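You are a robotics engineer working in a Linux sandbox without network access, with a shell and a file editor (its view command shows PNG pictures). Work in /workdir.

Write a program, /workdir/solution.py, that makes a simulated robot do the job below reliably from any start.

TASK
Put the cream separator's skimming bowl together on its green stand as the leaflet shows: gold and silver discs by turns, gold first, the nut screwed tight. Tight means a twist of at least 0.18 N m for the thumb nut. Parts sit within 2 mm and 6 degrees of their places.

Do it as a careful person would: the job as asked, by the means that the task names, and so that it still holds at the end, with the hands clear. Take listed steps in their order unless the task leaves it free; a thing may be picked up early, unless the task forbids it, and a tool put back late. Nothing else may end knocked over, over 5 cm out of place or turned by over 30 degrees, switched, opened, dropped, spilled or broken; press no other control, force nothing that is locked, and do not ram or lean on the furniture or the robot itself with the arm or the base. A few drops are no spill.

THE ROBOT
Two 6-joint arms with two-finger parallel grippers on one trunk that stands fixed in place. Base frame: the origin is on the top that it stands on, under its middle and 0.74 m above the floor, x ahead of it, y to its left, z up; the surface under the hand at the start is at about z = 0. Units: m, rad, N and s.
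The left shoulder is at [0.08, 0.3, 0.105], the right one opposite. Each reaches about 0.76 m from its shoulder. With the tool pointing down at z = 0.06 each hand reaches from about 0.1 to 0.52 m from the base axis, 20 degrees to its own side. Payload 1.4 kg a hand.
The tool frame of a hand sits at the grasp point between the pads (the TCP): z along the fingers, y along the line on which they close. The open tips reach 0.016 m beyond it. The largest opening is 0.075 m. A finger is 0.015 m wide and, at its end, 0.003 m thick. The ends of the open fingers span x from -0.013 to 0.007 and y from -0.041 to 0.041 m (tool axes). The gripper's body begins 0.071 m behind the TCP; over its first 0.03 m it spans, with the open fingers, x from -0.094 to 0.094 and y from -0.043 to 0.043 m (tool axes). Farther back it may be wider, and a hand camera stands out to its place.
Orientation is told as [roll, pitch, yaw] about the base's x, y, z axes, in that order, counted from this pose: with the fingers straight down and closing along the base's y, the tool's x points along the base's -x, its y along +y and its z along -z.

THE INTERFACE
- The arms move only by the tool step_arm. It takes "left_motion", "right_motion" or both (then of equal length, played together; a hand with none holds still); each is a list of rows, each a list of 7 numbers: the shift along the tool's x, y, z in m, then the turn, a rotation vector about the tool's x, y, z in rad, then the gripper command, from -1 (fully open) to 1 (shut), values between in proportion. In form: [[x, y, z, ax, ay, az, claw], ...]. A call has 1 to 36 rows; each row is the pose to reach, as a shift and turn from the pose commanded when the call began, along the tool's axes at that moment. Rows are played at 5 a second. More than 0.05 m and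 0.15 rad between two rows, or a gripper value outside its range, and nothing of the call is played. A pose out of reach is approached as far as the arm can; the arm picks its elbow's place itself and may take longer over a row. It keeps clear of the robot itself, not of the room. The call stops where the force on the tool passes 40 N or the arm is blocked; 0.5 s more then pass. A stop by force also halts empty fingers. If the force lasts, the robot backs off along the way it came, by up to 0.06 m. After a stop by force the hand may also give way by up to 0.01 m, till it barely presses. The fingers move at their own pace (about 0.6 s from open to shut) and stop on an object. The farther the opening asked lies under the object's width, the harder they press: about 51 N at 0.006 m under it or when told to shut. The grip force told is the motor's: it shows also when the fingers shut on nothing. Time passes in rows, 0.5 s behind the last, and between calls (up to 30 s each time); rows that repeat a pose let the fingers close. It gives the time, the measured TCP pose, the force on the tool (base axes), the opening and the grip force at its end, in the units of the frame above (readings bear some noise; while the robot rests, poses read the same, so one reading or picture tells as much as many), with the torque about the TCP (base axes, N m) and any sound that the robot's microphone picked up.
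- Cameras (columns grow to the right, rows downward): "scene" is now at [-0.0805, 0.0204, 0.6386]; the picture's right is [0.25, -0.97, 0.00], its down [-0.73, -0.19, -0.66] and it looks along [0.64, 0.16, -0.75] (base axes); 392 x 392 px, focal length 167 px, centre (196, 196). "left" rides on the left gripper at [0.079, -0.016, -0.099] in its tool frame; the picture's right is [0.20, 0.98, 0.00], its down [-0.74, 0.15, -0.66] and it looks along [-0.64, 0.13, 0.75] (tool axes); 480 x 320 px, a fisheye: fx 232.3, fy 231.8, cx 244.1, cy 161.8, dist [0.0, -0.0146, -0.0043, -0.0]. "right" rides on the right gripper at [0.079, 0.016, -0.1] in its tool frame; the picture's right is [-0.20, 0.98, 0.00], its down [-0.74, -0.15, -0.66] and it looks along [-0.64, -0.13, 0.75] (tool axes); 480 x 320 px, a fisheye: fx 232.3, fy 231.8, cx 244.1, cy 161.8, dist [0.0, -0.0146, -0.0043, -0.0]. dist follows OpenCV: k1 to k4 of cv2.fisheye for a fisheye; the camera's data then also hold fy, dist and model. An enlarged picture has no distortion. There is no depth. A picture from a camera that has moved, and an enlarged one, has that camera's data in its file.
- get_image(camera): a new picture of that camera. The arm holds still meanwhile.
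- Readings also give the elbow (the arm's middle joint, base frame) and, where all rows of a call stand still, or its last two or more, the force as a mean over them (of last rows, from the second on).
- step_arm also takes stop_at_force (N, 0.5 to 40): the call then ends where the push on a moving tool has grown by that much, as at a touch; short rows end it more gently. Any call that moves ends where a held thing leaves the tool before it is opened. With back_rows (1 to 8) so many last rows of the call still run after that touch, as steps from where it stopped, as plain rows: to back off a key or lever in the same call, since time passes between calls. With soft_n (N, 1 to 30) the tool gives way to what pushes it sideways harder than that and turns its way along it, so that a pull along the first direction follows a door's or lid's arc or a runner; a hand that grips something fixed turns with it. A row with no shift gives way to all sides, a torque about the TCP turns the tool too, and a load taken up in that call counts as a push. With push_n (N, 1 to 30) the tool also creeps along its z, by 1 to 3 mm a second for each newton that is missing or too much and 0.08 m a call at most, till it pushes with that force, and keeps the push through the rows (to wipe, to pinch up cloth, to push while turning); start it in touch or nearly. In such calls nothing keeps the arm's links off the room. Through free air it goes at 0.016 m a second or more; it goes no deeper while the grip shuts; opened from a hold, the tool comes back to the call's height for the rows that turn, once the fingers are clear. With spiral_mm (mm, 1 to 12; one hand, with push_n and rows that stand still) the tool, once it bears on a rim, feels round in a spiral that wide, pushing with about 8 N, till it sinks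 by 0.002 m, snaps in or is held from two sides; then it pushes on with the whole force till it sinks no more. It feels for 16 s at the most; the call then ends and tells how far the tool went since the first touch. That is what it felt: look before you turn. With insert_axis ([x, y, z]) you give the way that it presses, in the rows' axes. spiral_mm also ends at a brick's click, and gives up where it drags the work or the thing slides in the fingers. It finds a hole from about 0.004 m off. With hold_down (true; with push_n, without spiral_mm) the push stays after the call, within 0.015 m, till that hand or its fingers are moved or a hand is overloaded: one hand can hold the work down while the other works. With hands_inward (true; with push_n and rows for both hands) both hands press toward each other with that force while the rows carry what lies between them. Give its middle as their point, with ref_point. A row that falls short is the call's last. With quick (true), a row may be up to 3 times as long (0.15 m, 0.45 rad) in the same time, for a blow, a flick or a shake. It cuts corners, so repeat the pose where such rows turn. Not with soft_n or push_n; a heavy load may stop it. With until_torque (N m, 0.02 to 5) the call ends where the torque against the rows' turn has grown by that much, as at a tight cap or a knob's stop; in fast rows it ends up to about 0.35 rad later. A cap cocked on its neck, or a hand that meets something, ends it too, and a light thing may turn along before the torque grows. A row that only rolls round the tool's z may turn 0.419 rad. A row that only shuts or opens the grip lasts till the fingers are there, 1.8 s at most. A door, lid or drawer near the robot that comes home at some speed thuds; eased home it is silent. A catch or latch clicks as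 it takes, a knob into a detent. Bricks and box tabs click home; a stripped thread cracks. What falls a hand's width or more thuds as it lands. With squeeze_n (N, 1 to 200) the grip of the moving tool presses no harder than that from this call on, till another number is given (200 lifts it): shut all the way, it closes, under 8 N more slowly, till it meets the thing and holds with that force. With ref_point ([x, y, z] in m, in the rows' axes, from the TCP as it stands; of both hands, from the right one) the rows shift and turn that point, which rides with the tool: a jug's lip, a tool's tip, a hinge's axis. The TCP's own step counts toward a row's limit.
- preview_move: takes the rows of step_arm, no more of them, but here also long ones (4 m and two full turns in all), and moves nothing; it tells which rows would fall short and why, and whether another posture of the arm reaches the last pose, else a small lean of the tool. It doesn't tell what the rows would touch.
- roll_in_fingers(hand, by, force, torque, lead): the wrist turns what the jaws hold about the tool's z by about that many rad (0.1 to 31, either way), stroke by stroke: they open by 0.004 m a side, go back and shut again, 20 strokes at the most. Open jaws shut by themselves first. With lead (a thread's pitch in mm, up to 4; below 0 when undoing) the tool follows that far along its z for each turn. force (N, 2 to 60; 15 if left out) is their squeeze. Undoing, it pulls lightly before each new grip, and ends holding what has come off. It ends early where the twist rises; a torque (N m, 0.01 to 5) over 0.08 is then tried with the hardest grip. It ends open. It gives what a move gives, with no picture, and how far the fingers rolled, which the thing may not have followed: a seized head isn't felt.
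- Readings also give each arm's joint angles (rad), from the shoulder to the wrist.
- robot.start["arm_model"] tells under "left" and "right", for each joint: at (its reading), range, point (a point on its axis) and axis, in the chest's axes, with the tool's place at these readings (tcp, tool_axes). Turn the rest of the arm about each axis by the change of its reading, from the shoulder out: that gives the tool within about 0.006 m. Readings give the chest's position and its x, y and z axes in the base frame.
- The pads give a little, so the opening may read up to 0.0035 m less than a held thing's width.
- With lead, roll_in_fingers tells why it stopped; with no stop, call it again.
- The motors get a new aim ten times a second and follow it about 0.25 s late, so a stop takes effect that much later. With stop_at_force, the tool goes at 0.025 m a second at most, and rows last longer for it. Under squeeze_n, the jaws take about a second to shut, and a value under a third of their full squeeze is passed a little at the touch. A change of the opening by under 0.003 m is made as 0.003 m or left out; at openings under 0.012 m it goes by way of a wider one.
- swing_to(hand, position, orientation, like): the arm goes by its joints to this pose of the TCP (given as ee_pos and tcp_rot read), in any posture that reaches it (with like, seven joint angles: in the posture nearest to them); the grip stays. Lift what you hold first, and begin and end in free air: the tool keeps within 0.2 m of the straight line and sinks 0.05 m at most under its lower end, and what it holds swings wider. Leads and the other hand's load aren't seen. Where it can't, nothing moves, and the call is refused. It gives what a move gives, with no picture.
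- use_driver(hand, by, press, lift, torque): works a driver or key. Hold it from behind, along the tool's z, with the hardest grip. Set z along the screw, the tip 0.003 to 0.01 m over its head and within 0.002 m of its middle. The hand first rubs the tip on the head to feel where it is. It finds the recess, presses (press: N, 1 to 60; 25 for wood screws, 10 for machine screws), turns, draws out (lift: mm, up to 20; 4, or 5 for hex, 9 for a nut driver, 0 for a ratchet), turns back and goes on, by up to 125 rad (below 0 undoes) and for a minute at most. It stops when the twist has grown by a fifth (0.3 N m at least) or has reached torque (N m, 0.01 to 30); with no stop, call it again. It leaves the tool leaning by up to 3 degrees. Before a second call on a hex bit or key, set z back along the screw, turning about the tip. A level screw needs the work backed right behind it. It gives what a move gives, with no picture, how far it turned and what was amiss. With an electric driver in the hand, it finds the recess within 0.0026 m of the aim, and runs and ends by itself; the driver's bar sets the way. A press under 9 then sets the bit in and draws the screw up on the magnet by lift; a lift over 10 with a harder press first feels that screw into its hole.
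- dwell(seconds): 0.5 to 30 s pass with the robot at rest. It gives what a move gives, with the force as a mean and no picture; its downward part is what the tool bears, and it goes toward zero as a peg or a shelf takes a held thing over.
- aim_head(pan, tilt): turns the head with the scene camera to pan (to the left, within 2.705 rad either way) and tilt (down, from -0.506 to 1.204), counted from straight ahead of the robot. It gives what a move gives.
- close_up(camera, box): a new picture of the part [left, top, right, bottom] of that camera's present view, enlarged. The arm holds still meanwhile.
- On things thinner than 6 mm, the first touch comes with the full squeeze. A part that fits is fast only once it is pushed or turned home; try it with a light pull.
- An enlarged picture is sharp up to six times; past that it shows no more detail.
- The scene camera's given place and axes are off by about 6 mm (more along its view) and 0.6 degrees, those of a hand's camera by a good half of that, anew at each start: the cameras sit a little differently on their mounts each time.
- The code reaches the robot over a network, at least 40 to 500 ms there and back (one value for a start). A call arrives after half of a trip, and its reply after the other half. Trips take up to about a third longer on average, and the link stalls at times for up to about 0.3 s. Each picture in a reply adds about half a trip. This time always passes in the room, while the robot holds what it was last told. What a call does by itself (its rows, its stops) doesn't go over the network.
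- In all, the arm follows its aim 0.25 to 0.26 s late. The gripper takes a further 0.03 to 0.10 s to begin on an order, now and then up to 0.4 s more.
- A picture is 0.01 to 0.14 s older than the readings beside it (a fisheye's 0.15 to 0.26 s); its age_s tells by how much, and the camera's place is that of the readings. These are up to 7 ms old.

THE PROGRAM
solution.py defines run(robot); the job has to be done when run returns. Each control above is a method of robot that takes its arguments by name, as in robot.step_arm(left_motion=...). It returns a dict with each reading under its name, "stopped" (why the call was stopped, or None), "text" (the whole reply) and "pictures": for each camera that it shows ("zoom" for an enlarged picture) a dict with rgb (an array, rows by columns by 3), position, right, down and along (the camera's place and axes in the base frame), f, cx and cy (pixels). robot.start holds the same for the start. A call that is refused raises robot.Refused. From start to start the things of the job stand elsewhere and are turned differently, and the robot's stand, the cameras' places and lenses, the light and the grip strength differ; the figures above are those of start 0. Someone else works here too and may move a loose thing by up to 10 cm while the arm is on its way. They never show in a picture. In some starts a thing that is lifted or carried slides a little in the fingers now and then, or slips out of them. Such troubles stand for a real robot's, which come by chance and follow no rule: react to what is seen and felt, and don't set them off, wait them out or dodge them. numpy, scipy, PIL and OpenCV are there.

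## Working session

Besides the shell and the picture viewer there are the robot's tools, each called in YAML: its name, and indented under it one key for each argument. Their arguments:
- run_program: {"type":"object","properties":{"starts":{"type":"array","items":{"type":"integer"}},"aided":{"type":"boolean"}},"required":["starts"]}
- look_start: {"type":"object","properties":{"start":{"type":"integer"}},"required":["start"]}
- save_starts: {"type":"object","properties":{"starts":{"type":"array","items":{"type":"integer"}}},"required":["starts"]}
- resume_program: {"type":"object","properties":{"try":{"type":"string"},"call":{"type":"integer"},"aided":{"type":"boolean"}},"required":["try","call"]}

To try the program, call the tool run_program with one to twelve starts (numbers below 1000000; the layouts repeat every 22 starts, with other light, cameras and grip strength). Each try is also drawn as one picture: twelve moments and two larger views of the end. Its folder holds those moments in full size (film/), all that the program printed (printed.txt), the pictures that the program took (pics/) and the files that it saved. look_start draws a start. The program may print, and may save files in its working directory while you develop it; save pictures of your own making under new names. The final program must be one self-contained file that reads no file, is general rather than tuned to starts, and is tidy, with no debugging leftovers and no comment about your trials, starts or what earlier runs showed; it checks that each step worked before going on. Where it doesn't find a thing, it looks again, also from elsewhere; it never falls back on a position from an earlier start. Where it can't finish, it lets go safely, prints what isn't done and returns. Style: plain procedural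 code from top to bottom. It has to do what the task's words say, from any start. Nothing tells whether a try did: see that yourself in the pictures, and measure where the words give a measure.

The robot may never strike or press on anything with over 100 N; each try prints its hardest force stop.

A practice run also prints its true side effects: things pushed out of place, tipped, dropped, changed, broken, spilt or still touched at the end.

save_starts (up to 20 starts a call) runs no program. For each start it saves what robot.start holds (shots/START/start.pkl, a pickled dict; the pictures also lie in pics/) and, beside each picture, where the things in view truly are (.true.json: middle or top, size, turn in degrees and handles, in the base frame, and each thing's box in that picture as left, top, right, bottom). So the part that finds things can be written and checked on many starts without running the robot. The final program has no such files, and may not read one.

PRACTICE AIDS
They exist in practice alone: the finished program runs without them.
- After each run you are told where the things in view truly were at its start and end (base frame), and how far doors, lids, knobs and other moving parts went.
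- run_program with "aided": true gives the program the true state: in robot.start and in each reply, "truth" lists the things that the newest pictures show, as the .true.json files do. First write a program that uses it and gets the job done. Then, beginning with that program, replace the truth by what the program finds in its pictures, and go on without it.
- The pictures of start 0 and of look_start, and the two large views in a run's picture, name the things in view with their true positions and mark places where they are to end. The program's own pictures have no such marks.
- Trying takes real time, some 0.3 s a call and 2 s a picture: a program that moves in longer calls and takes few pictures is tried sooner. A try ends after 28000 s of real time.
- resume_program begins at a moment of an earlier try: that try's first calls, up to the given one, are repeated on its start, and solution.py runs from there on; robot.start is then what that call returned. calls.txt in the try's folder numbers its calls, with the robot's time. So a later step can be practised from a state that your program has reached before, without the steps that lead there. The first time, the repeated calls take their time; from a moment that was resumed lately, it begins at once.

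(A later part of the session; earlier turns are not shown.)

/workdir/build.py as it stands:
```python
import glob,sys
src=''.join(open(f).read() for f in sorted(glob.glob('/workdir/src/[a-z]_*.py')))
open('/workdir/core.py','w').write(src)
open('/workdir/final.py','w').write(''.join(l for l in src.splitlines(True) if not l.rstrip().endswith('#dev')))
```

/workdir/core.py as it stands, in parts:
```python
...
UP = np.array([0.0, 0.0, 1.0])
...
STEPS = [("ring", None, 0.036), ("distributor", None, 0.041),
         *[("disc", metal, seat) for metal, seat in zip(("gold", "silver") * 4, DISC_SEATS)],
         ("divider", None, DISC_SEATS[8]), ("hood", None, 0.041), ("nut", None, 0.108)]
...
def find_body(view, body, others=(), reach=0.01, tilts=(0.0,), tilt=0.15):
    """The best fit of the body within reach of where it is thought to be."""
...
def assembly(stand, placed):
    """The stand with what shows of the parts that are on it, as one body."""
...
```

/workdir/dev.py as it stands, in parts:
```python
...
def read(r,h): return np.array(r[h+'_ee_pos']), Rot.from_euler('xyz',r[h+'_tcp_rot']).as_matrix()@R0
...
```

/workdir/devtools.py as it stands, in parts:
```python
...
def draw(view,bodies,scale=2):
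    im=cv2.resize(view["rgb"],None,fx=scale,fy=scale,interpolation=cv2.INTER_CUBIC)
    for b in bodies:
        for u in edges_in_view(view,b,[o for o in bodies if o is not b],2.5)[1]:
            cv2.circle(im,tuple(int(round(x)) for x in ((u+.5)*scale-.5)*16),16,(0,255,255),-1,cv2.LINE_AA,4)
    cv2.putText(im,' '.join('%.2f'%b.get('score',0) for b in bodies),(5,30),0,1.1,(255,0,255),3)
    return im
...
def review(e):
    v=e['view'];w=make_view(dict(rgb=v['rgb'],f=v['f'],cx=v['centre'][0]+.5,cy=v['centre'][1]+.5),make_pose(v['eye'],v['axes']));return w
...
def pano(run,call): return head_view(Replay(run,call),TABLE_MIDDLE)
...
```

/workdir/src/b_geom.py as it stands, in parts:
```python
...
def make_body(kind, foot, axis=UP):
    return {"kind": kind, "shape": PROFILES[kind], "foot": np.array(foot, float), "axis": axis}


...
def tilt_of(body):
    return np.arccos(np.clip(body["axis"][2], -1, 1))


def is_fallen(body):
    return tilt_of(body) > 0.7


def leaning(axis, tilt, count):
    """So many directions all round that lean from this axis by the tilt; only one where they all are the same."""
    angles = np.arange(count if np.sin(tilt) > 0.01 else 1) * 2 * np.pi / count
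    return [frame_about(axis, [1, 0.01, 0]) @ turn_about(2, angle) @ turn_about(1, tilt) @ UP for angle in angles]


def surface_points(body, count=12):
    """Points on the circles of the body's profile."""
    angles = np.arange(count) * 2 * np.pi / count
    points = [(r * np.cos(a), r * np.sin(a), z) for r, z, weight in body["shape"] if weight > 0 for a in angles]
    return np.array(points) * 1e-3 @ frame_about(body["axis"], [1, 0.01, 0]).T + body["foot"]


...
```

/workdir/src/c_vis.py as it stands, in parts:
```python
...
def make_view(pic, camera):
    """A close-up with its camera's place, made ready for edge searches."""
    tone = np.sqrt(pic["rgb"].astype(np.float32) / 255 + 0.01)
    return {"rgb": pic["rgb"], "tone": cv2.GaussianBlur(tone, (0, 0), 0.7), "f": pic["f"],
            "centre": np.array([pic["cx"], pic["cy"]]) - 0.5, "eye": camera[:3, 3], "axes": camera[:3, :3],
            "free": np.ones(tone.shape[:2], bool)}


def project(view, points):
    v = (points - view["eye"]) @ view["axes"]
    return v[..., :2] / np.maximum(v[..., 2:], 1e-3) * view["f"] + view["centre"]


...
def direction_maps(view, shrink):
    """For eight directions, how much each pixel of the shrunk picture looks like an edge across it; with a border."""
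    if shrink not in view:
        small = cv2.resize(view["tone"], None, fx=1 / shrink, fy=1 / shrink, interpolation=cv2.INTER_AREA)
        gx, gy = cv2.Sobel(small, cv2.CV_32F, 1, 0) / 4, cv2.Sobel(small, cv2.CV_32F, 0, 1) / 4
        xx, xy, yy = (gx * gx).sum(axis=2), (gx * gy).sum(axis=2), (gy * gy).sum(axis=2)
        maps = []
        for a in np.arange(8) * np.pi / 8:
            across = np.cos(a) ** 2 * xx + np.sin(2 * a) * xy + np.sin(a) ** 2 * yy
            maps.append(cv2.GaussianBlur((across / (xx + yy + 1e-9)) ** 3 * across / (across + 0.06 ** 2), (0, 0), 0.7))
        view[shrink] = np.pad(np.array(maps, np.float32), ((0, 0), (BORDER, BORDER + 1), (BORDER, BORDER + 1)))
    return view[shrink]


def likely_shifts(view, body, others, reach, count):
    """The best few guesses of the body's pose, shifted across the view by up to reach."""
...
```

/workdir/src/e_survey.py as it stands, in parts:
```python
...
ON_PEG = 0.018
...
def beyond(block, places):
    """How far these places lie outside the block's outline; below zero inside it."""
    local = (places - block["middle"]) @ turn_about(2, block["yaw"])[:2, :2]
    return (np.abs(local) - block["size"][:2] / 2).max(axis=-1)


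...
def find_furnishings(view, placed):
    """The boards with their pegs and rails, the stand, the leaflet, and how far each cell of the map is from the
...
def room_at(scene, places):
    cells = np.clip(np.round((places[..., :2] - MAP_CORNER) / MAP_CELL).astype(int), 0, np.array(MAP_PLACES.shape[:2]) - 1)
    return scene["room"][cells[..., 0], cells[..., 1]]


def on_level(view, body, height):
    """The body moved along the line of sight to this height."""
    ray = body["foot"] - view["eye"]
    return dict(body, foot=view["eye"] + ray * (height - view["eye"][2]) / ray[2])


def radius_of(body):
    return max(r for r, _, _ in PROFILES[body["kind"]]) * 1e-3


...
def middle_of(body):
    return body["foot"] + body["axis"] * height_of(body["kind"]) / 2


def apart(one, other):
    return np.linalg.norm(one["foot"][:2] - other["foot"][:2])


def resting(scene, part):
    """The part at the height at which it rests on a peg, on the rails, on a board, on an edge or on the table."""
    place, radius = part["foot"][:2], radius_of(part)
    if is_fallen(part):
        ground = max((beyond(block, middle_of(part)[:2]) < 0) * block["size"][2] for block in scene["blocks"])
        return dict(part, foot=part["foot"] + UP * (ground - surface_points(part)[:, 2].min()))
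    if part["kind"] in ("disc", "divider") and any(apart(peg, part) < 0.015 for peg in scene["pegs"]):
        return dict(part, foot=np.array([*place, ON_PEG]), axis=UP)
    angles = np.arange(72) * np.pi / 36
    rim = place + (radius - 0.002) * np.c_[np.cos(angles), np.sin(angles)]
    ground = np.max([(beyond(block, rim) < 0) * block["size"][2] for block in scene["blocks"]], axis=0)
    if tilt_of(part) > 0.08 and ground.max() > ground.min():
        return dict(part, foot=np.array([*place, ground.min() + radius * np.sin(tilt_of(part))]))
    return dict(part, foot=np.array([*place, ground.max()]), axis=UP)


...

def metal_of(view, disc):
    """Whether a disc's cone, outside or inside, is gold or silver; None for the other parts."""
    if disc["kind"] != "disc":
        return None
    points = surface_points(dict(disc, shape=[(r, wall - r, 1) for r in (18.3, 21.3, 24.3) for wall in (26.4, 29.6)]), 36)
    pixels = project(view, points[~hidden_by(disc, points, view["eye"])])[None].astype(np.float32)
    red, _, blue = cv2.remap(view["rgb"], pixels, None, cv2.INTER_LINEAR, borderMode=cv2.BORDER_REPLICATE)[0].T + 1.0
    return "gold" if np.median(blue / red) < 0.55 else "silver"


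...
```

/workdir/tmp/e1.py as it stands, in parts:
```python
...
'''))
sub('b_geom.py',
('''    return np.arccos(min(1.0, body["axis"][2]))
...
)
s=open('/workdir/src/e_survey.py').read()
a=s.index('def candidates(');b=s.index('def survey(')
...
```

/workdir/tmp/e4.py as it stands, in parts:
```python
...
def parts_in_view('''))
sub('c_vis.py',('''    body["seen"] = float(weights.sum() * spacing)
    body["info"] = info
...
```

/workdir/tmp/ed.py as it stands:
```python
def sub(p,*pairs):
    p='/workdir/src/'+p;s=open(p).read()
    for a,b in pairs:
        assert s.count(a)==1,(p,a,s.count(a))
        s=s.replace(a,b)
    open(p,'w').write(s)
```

View /workdir/tmp/a.png

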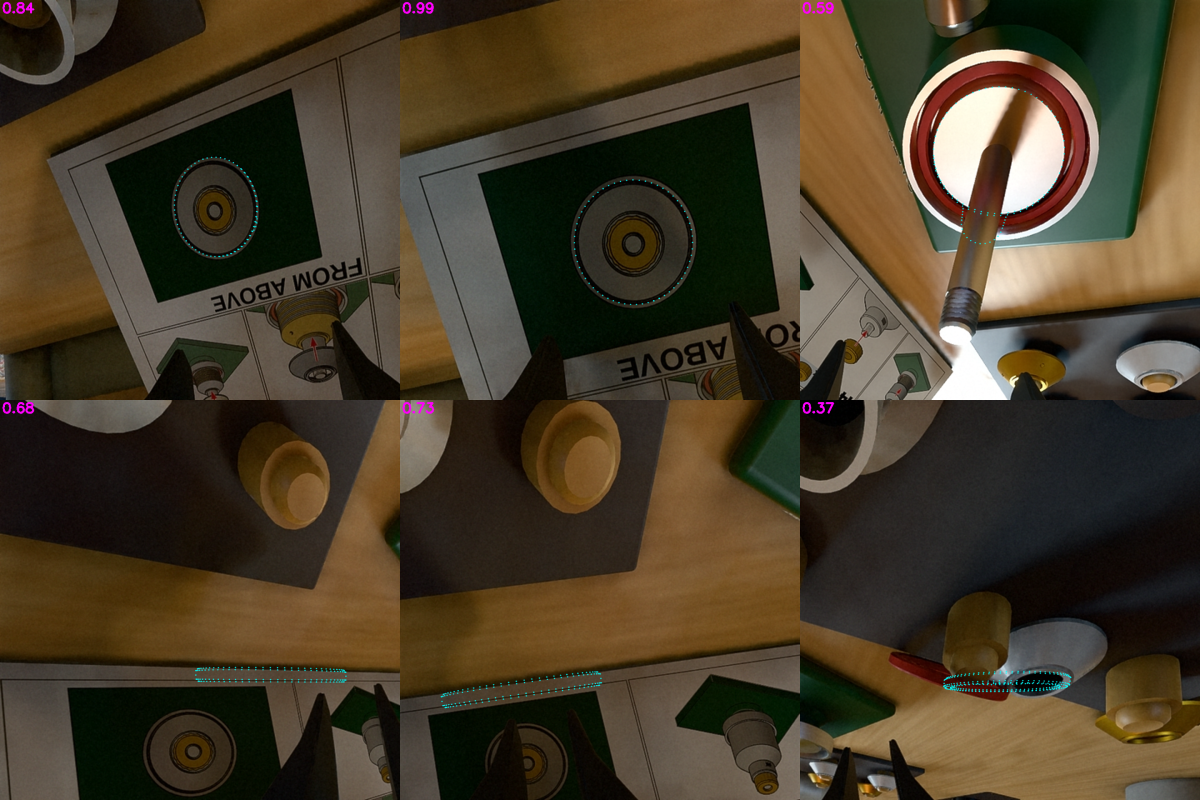

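View /workdir/tmp/b.png

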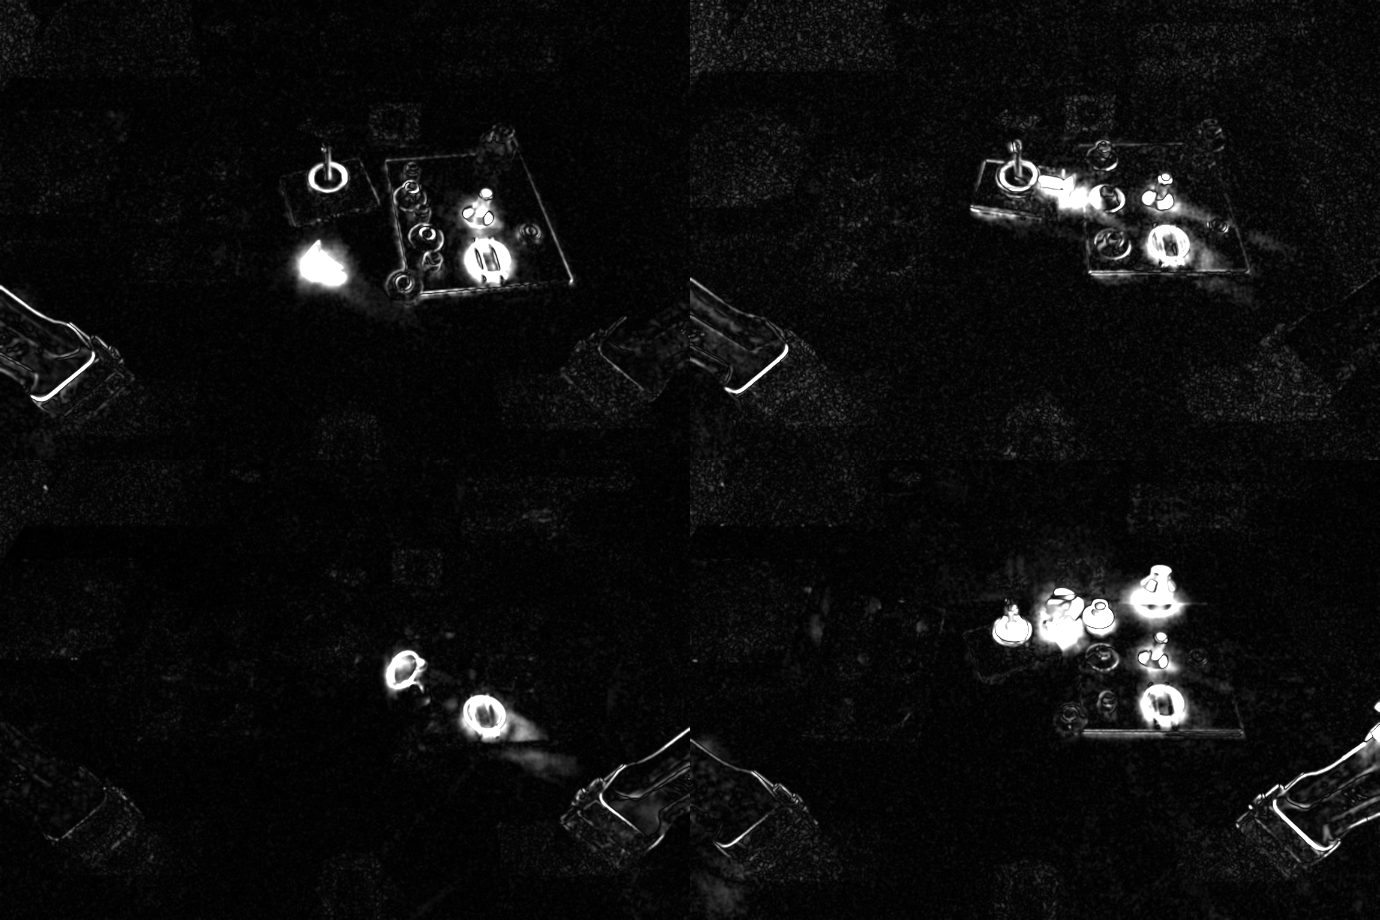

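```bash
cd /workdir && cp -r src tmp/src_v2a && python - <<'E'
import sys,re;sys.path.insert(0,'tmp')
from ed import sub
s=open('src/e_survey.py').read()
a=s.index('def resting(scene, part):');b=s.index('def metal_of(')
s=s[:a]+'''def ground_at(scene, places):
    return np.max([(beyond(block, places[..., :2]) < 0) * block["size"][2] for block in scene["blocks"]], axis=0)


def resting(scene, part):
    """The part at the height at which it rests on a peg, on the rails, on a board, on an edge or on the table."""
    place, radius = part["foot"][:2], radius_of(part)
    if is_fallen(part):
        points = surface_points(part, 24)
        return dict(part, foot=part["foot"] + UP * (ground_at(scene, points) - points[:, 2]).max())
    if part["kind"] in ("disc", "divider") and any(apart(peg, part) < 0.015 for peg in scene["pegs"]):
        return dict(part, foot=np.array([*place, ON_PEG]), axis=UP)
    angles = np.arange(72) * np.pi / 36
    ground = ground_at(scene, place + (radius - 0.002) * np.c_[np.cos(angles), np.sin(angles)])
    if tilt_of(part) > 0.08 and ground.max() > ground.min():
        return dict(part, foot=np.array([*place, ground.min() + radius * np.sin(tilt_of(part))]))
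    return dict(part, foot=np.array([*place, ground.max()]), axis=UP)


def in_picture(view, body):
    """The share of the body that lies within the picture."""
    pixels = project(view, surface_points(body))
    return np.mean(((pixels > 0) & (pixels < view["free"].shape[::-1])).all(axis=1))


def news_in(view, scene):
    """The view with the stand, the pegs and all that has not changed since the first survey blurred away."""
    change = np.linalg.norm(cv2.GaussianBlur(view["tone"] - scene["first view"]["tone"], (0, 0), 1.5), axis=2) > 0.05
    change = cv2.dilate(cv2.morphologyEx(change.astype(np.uint8), cv2.MORPH_OPEN, np.ones((3, 3))), np.ones((13, 13)))
    for body in scene["pegs"] + [assembly(scene["stand"], scene["placed"])]:
        cv2.fillConvexPoly(change, cv2.convexHull(project(view, surface_points(body)).astype(np.int32)), 0)
    share = cv2.GaussianBlur(change.astype(np.float32), (0, 0), 2)[..., None]
    return dict(view, tone=share * view["tone"] + (1 - share) * cv2.GaussianBlur(view["tone"], (0, 0), 8), maps={})


def candidates(view, scene, kind, most_tilt, count):
    """The places on the table that look most like a part of this kind, each with its best fit."""
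    guesses, kept = [], []
    for tilt in np.radians(np.arange(0, most_tilt + 1, 20)):
        for axis in leaning(UP, tilt, 1 + int(15 * np.sin(tilt))):
            level = 0.01 - surface_points(make_body(kind, [0, 0, 0], axis))[:, 2].min()
            for x, y in itertools.product(np.arange(0.14, 0.6, 0.08), np.arange(-0.44, 0.45, 0.08)):
                body = make_body(kind, [x, y, level], axis)
                if in_picture(view, body) > 0.3:
                    guesses += [on_level(view, guess, level) for guess in likely_shifts(view, body, (), 0.042, 3)]
    for guess in sorted(guesses, key=lambda guess: -guess["rough"]):
        new = len(kept) < count and all(apart(guess, other) > 0.02 or guess["axis"] @ other["axis"] < 0.8 for other in kept)
        if new and room_at(scene, guess["foot"]) > 0 and in_picture(view, guess) > 0.7:
            kept.append(guess)
    return [dict(find_body(view, guess, (), 0.008, (0, 0.2)), level=guess["foot"][2]) for guess in kept]


'''+s[b:]
open('src/e_survey.py','w').write(s)
sub('c_vis.py',('''"free": np.ones(tone.shape[:2], bool)}''','''"free": np.ones(tone.shape[:2], bool), "maps": {}}'''),
 ('if shrink not in view:','if shrink not in view["maps"]:'),('view[shrink] = np.pad','view["maps"][shrink] = np.pad'),('return view[shrink]','return view["maps"][shrink]'))
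sub('b_geom.py',('return tilt_of(body) > 0.7','return tilt_of(body) > 0.4'))
E
python build.py
cat > tmp/cases.py <<'E'
import sys;sys.path.insert(0,'/workdir')
from devtools import *
core.trace=lambda *a,**k:0
def case(run,n,first=None):
    if first is not None: return pano(run,first),pano(run,n)
    L=pickle.load(open(f'/workdir/runs/{run}/log.pkl','rb'));P=[e for e in L['views'] if e['tag']=='parts']
    return review(P[0]),review([e for e in P if e['n']==n][0])
PL=[(k,z) for k,_,z in STEPS]
CASES=[('023_start28',57,None,PL[:1],'distributor'),('023_start33',58,None,PL[:1],'distributor'),('023_start32',35,None,[],'ring'),
 ('023_start35',82,None,PL[:2],'divider'),('023_start35',131,None,PL[:2]+[('divider',.044)],'hood'),
 ('022_start20',168,10,PL[:9],'disc'),('022_start20',188,10,PL[:9],'disc'),('022_start20',225,10,PL[:9],'disc'),
 ('022_start21',43,10,PL[:1],'distributor'),('022_start21',128,10,PL[:5],'disc'),('022_start21',179,10,PL[:7],'disc'),('022_start21',232,10,PL[:9],'disc')]
E
cat > tmp/t6.py <<'E'
import sys;sys.path.insert(0,'/workdir/tmp')
from cases import *
from multiprocessing import Pool
def job(c):
    cv2.setNumThreads(1)
    run,n,first,placed,kind=c;a,b=case(run,n,first);S=find_furnishings(b,placed);S.update({'placed':placed,'first view':a})
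    v=news_in(b,S);t=time.time();C=candidates(v,S,kind,80 if kind=='ring' else 180,12);C.sort(key=lambda c:-c['score'])
    o=f'{run} {n} {kind} t{time.time()-t:.0f}\n'
    for c in C[:6]:
        p=resting(S,on_level(v,c,c['level']));p=resting(S,on_level(v,c,p['foot'][2]))
        o+=f"    {c['score']:.2f} r{c['rough']:.2f} mid {np.round(middle_of(p)*1e3)} tilt {np.degrees(tilt_of(p)):.0f} ax {p['axis'][:2].round(2)}\n"
    v['rgb']=(np.clip(v['tone']**2-.01,0,1)*255).astype(np.uint8)
    return o,draw(v,C[:1],1)[130:560,250:900]
if __name__=='__main__':
    with Pool(2) as p: R=p.map(job,CASES,1)
    print(''.join(r[0] for r in R));ims=[r[1] for r in R[:6]]
    cv2.imwrite('tmp/a.png',np.vstack([np.hstack(ims[k:k+2]) for k in(0,2,4)])[...,::-1])
E
time python tmp/t6.py
```

```text
023_start28 57 distributor t30
    0.78 r0.61 mid [207. -85.  29.] tilt 150 ax [ 0.5  -0.05]
    0.77 r0.39 mid [250.  29.  17.] tilt 105 ax [-0.5  -0.83]
    0.67 r0.46 mid [195. -88.  35.] tilt 166 ax [ 0.15 -0.19]
    0.64 r0.58 mid [ 294. -129.   32.] tilt 127 ax [ 0.76 -0.25]
    0.63 r0.50 mid [ 377. -113.   31.] tilt 122 ax [ 0.81 -0.23]
    0.61 r0.45 mid [ 350. -105.   38.] tilt 165 ax [ 0.25 -0.08]
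023_start33 58 distributor t30
    0.72 r0.57 mid [ 377. -129.   30.] tilt 122 ax [ 0.81 -0.24]
    0.72 r0.43 mid [ 442. -122.   38.] tilt 160 ax [ 0.34 -0.07]
    0.70 r0.63 mid [ 265. -120.   38.] tilt 170 ax [ 0.16 -0.06]
    0.66 r0.54 mid [ 297. -132.   29.] tilt 117 ax [ 0.83 -0.32]
    0.64 r0.60 mid [ 351. -120.   38.] tilt 158 ax [ 0.37 -0.04]
    0.61 r0.48 mid [ 251. -119.   38.] tilt 169 ax [-0.19 -0.03]
023_start32 35 ring t27
    0.75 r0.37 mid [ 211. -243.   42.] tilt 66 ax [0.91 0.05]
    0.75 r0.17 mid [ 212. -256.   38.] tilt 66 ax [0.91 0.05]
    0.73 r0.62 mid [ 249. -214.   45.] tilt 68 ax [ 0.04 -0.93]
    0.72 r0.50 mid [350. -93.  23.] tilt 42 ax [-0.04  0.66]
    0.68 r0.51 mid [ 248. -192.   47.] tilt 71 ax [ 0.06 -0.94]
    0.64 r0.56 mid [337. -91.  38.] tilt 67 ax [-0.75 -0.53]
023_start35 82 divider t34
    0.83 r0.52 mid [322. -14.  15.] tilt 179 ax [-0.02  0.01]
    0.68 r0.28 mid [338. -14.  20.] tilt 112 ax [ 0.92 -0.04]
    0.68 r0.44 mid [338. -15.  20.] tilt 112 ax [ 0.92 -0.04]
    0.67 r0.48 mid [ 361. -115.   31.] tilt 105 ax [ 0.93 -0.25]
    0.66 r0.39 mid [ 255. -190.   31.] tilt 109 ax [0.   0.94]
    0.64 r0.40 mid [ 346. -111.   23.] tilt 179 ax [-0.02  0.  ]
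023_start35 131 hood t32
    0.62 r0.37 mid [453. -50.  35.] tilt 132 ax [0.74 0.03]
    0.60 r0.21 mid [459. -57.  38.] tilt 89 ax [ 0.9  -0.44]
    0.59 r0.25 mid [391.  35.  46.] tilt 141 ax [ 0.63 -0.01]
    0.55 r0.31 mid [429. -43.  43.] tilt 157 ax [-0.13  0.36]
    0.51 r0.29 mid [434. -60.  42.] tilt 148 ax [ 0.37 -0.38]
    0.44 r0.37 mid [ 529. -101.   36.] tilt 140 ax [ 0.62 -0.15]
022_start20 168 disc t35
    0.78 r0.53 mid [ 302. -145.   31.] tilt 110 ax [ 0.88 -0.33]
    0.71 r0.41 mid [ 228. -133.   36.] tilt 63 ax [ 0.89 -0.01]
    0.67 r0.41 mid [233. 295.  36.] tilt 63 ax [ 0.89 -0.01]
    0.64 r0.57 mid [ 312. -148.   16.] tilt 0 ax [0. 0.]
    0.62 r0.34 mid [ 452. -129.   16.] tilt 179 ax [-0.02  0.01]
    0.60 r0.52 mid [ 255. -211.   33.] tilt 108 ax [-0.01  0.95]
022_start20 188 disc t35
    0.83 r0.74 mid [ 319. -115.   16.] tilt 179 ax [ 0.01 -0.01]
    0.71 r0.40 mid [ 228. -132.   36.] tilt 63 ax [ 0.89 -0.  ]
    0.69 r0.54 mid [ 306. -111.   36.] tilt 67 ax [-0.89  0.24]
    0.69 r0.55 mid [ 318. -114.   31.] tilt 110 ax [ 0.91 -0.25]
    0.69 r0.32 mid [ 318. -114.   31.] tilt 111 ax [ 0.9  -0.24]
    0.62 r0.55 mid [ 452. -129.   16.] tilt 178 ax [-0.02  0.02]
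022_start20 225 disc t33
    0.82 r0.53 mid [ 319. -115.   16.] tilt 179 ax [ 0.01 -0.01]
    0.63 r0.31 mid [492. 200.  33.] tilt 47 ax [0.73 0.  ]
    0.62 r0.55 mid [ 452. -129.   16.] tilt 178 ax [-0.02  0.02]
    0.62 r0.38 mid [528. -65.  25.] tilt 47 ax [ 0.73 -0.04]
    0.62 r0.36 mid [503. 207.  23.] tilt 136 ax [-0.69 -0.  ]
    0.61 r0.46 mid [502. 176.  23.] tilt 134 ax [-0.72 -0.05]
022_start21 43 distributor t32
    0.65 r0.57 mid [ 326. -116.   38.] tilt 167 ax [ 0.22 -0.02]
    0.65 r0.27 mid [ 400. -287.   37.] tilt 0 ax [0. 0.]
    0.64 r0.46 mid [ 414. -115.   38.] tilt 161 ax [ 0.31 -0.05]
    0.60 r0.39 mid [ 396. -115.   38.] tilt 173 ax [-0.1  -0.08]
    0.59 r0.37 mid [ 383. -276.   37.] tilt 146 ax [ 0.5  -0.26]
    0.59 r0.31 mid [ 346. -124.   32.] tilt 128 ax [ 0.72 -0.33]
022_start21 128 disc t28
    0.73 r0.40 mid [ 346. -121.   32.] tilt 107 ax [ 0.92 -0.27]
    0.71 r0.38 mid [ 214. -124.   36.] tilt 65 ax [0.9  0.02]
    0.69 r0.42 mid [ 214. -138.   36.] tilt 65 ax [0.9  0.02]
    0.68 r0.48 mid [ 348. -122.   16.] tilt 179 ax [0.03 0.  ]
    0.68 r0.41 mid [ 216. -199.   43.] tilt 64 ax [0.9  0.03]
    0.64 r0.26 mid [ 350. -123.   26.] tilt 0 ax [0. 0.]
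022_start21 179 disc t39
    0.76 r0.38 mid [317. 142.  24.] tilt 108 ax [0.9  0.32]
    0.74 r0.42 mid [ 203. -164.   30.] tilt 116 ax [-0.9  -0.03]
    0.65 r0.56 mid [327. 145.   8.] tilt 0 ax [0. 0.]
    0.63 r0.57 mid [ 250. -207.   33.] tilt 109 ax [-0.04  0.94]
    0.63 r0.41 mid [ 214. -145.   36.] tilt 64 ax [0.9  0.03]
    0.57 r0.45 mid [ 259. -208.   36.] tilt 68 ax [ 0.   -0.93]
022_start21 232 disc t39
    0.74 r0.43 mid [ 215. -179.   36.] tilt 65 ax [0.9  0.03]
    0.74 r0.33 mid [ 203. -164.   30.] tilt 116 ax [-0.9  -0.03]
    0.65 r0.60 mid [ 247. -208.   33.] tilt 109 ax [-0.04  0.94]
    0.62 r0.40 mid [ 214. -144.   36.] tilt 64 ax [0.9  0.03]
    0.61 r0.37 mid [ 210. -113.   35.] tilt 64 ax [0.9  0.02]
    0.59 r0.43 mid [ 435. -119.   17.] tilt 176 ax [-0.04  0.05]

real	3m33.810s
user	6m54.529s
sys	0m2.919s
```

View /workdir/tmp/a.png

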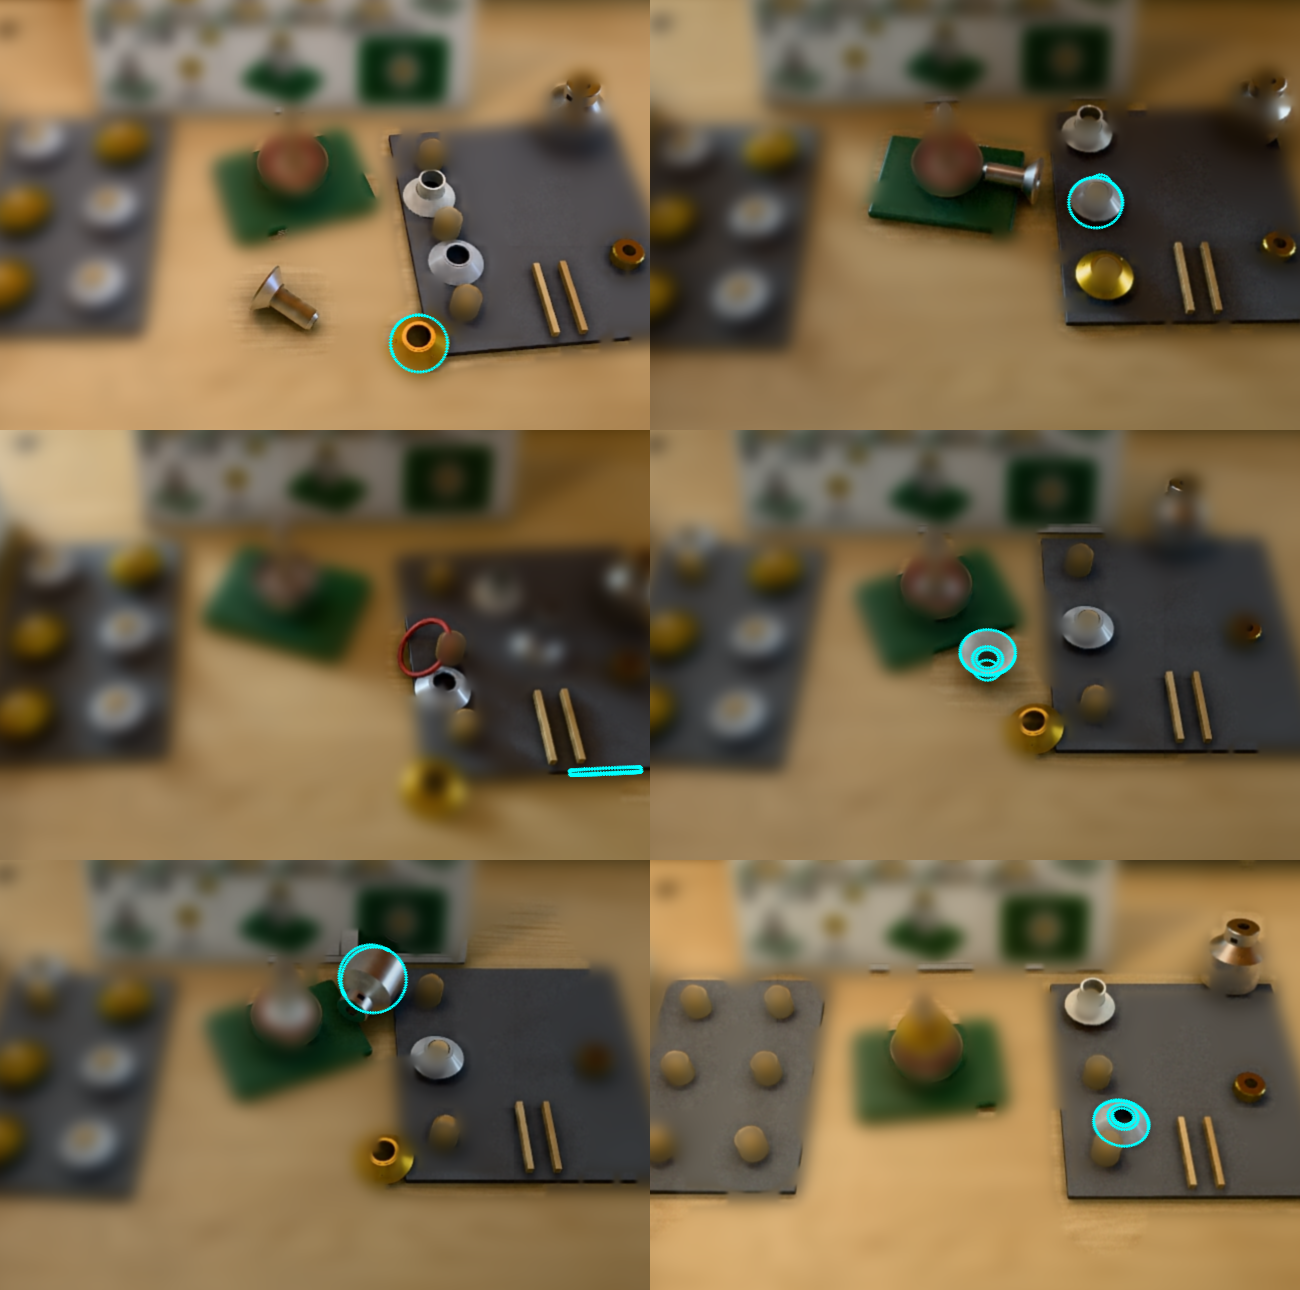

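```bash
cd /workdir && python - <<'E'
import sys,re;sys.path.insert(0,'tmp')
from ed import sub
sub('e_survey.py',('''    change = np.linalg.norm(cv2.GaussianBlur(view["tone"] - scene["first view"]["tone"], (0, 0), 1.5), axis=2) > 0.05
    change = cv2.dilate(cv2.morphologyEx(change.astype(np.uint8), cv2.MORPH_OPEN, np.ones((3, 3))), np.ones((13, 13)))
''','''    tone, first, square = view["tone"], scene["first view"]["tone"], np.ones((7, 7))
    change = np.maximum(tone - cv2.dilate(first, square), cv2.erode(first, square) - tone).clip(0).max(axis=2)
    change = cv2.dilate((cv2.blur(change, (5, 5)) > 0.035).astype(np.uint8), np.ones((19, 19)))
'''),('''share * view["tone"] + (1 - share) * cv2.GaussianBlur(view["tone"], (0, 0), 8)''','''share * tone + (1 - share) * cv2.GaussianBlur(tone, (0, 0), 8)'''))
E
python build.py; sed -i 's/C\[:6\]/C[:4]/' tmp/t6.py; time python tmp/t6.py
```

```text
023_start28 57 distributor t42
    0.77 r0.39 mid [250.  29.  17.] tilt 105 ax [-0.5  -0.83]
    0.47 r0.31 mid [258. 201.  38.] tilt 162 ax [0.27 0.15]
    0.47 r0.16 mid [402.  43.  38.] tilt 140 ax [0.62 0.19]
    0.47 r0.34 mid [ 217. -217.   38.] tilt 141 ax [ 0.19 -0.6 ]
023_start33 58 distributor t43
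    0.69 r0.14 mid [ 379. -129.   30.] tilt 119 ax [ 0.84 -0.23]
    0.67 r0.43 mid [ 358. -124.   38.] tilt 158 ax [ 0.34 -0.14]
    0.59 r0.39 mid [405. -25.  32.] tilt 119 ax [ 0.19 -0.85]
    0.58 r0.34 mid [395. -28.  33.] tilt 122 ax [0.83 0.15]
023_start32 35 ring t30
    0.75 r0.48 mid [ 251. -217.   47.] tilt 68 ax [ 0.06 -0.93]
    0.72 r0.42 mid [350. -93.  23.] tilt 42 ax [-0.04  0.66]
    0.69 r0.18 mid [ 210. -250.   36.] tilt 64 ax [0.89 0.04]
    0.69 r0.38 mid [ 211. -238.   45.] tilt 66 ax [0.91 0.04]
023_start35 82 divider t37
    0.82 r0.52 mid [322. -14.  15.] tilt 179 ax [-0.02  0.01]
    0.68 r0.52 mid [338. -14.  20.] tilt 113 ax [ 0.92 -0.04]
    0.67 r0.28 mid [338. -15.  20.] tilt 113 ax [ 0.92 -0.04]
    0.62 r0.35 mid [312. -13.  30.] tilt 69 ax [-0.93  0.05]
023_start35 131 hood t36
    0.61 r0.41 mid [459. -57.  38.] tilt 89 ax [ 0.9  -0.44]
    0.55 r0.37 mid [444. -50.  37.] tilt 142 ax [0.62 0.01]
    0.53 r0.29 mid [430. -43.  43.] tilt 155 ax [-0.21  0.38]
    0.51 r0.29 mid [434. -60.  42.] tilt 148 ax [ 0.37 -0.38]
022_start20 168 disc t38
    0.75 r0.39 mid [ 217. -115.   29.] tilt 118 ax [-0.88  0.01]
    0.75 r0.21 mid [ 217. -115.   29.] tilt 118 ax [-0.88  0.01]
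    0.72 r0.40 mid [ 228. -123.   36.] tilt 63 ax [ 0.89 -0.01]
    0.69 r0.42 mid [233. 285.  35.] tilt 63 ax [ 0.89 -0.01]
022_start20 188 disc t37
    0.82 r0.54 mid [ 319. -115.   16.] tilt 179 ax [ 0.02 -0.01]
    0.71 r0.40 mid [ 228. -124.   36.] tilt 63 ax [ 0.89 -0.01]
    0.69 r0.54 mid [ 306. -111.   36.] tilt 67 ax [-0.89  0.24]
    0.69 r0.32 mid [ 318. -114.   31.] tilt 111 ax [ 0.9  -0.24]
022_start20 225 disc t35
    0.82 r0.50 mid [ 319. -115.   16.] tilt 179 ax [ 0.01 -0.01]
    0.69 r0.53 mid [ 306. -111.   36.] tilt 67 ax [-0.89  0.23]
    0.63 r0.47 mid [516.  68.  15.] tilt 135 ax [-0.7  -0.05]
    0.62 r0.24 mid [492. 181.  33.] tilt 46 ax [ 0.72 -0.  ]
022_start21 43 distributor t36
    0.65 r0.27 mid [ 400. -287.   37.] tilt 0 ax [0. 0.]
    0.60 r0.37 mid [ 383. -276.   37.] tilt 146 ax [ 0.5  -0.25]
    0.56 r0.35 mid [ 398. -286.   38.] tilt 79 ax [ 0.89 -0.41]
    0.49 r0.32 mid [250. 209.  38.] tilt 162 ax [0.26 0.16]
022_start21 128 disc t37
    0.62 r0.59 mid [ 250. -207.   33.] tilt 109 ax [-0.04  0.94]
    0.52 r0.49 mid [ 244. -200.   36.] tilt 76 ax [ 0.07 -0.97]
    0.52 r0.53 mid [ 267. -209.   40.] tilt 109 ax [-0.06  0.95]
    0.43 r0.35 mid [ 229. -210.   44.] tilt 93 ax [ 0.16 -0.99]
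022_start21 179 disc t32
    0.76 r0.26 mid [317. 142.  24.] tilt 108 ax [0.9  0.32]
    0.76 r0.08 mid [317. 142.  24.] tilt 108 ax [0.9  0.32]
    0.65 r0.56 mid [327. 145.   8.] tilt 0 ax [0. 0.]
    0.64 r0.36 mid [318. 142.   8.] tilt 178 ax [-0.03 -0.01]
022_start21 232 disc t31
    0.64 r0.60 mid [ 246. -207.   33.] tilt 109 ax [-0.04  0.94]
    0.56 r0.43 mid [ 238. -210.   36.] tilt 67 ax [ 0.02 -0.92]
    0.53 r0.47 mid [ 254. -200.   36.] tilt 76 ax [ 0.08 -0.97]
    0.46 r0.38 mid [ 228. -201.   32.] tilt 139 ax [-0.02  0.66]

real	3m57.753s
user	7m34.739s
sys	0m2.975s
```

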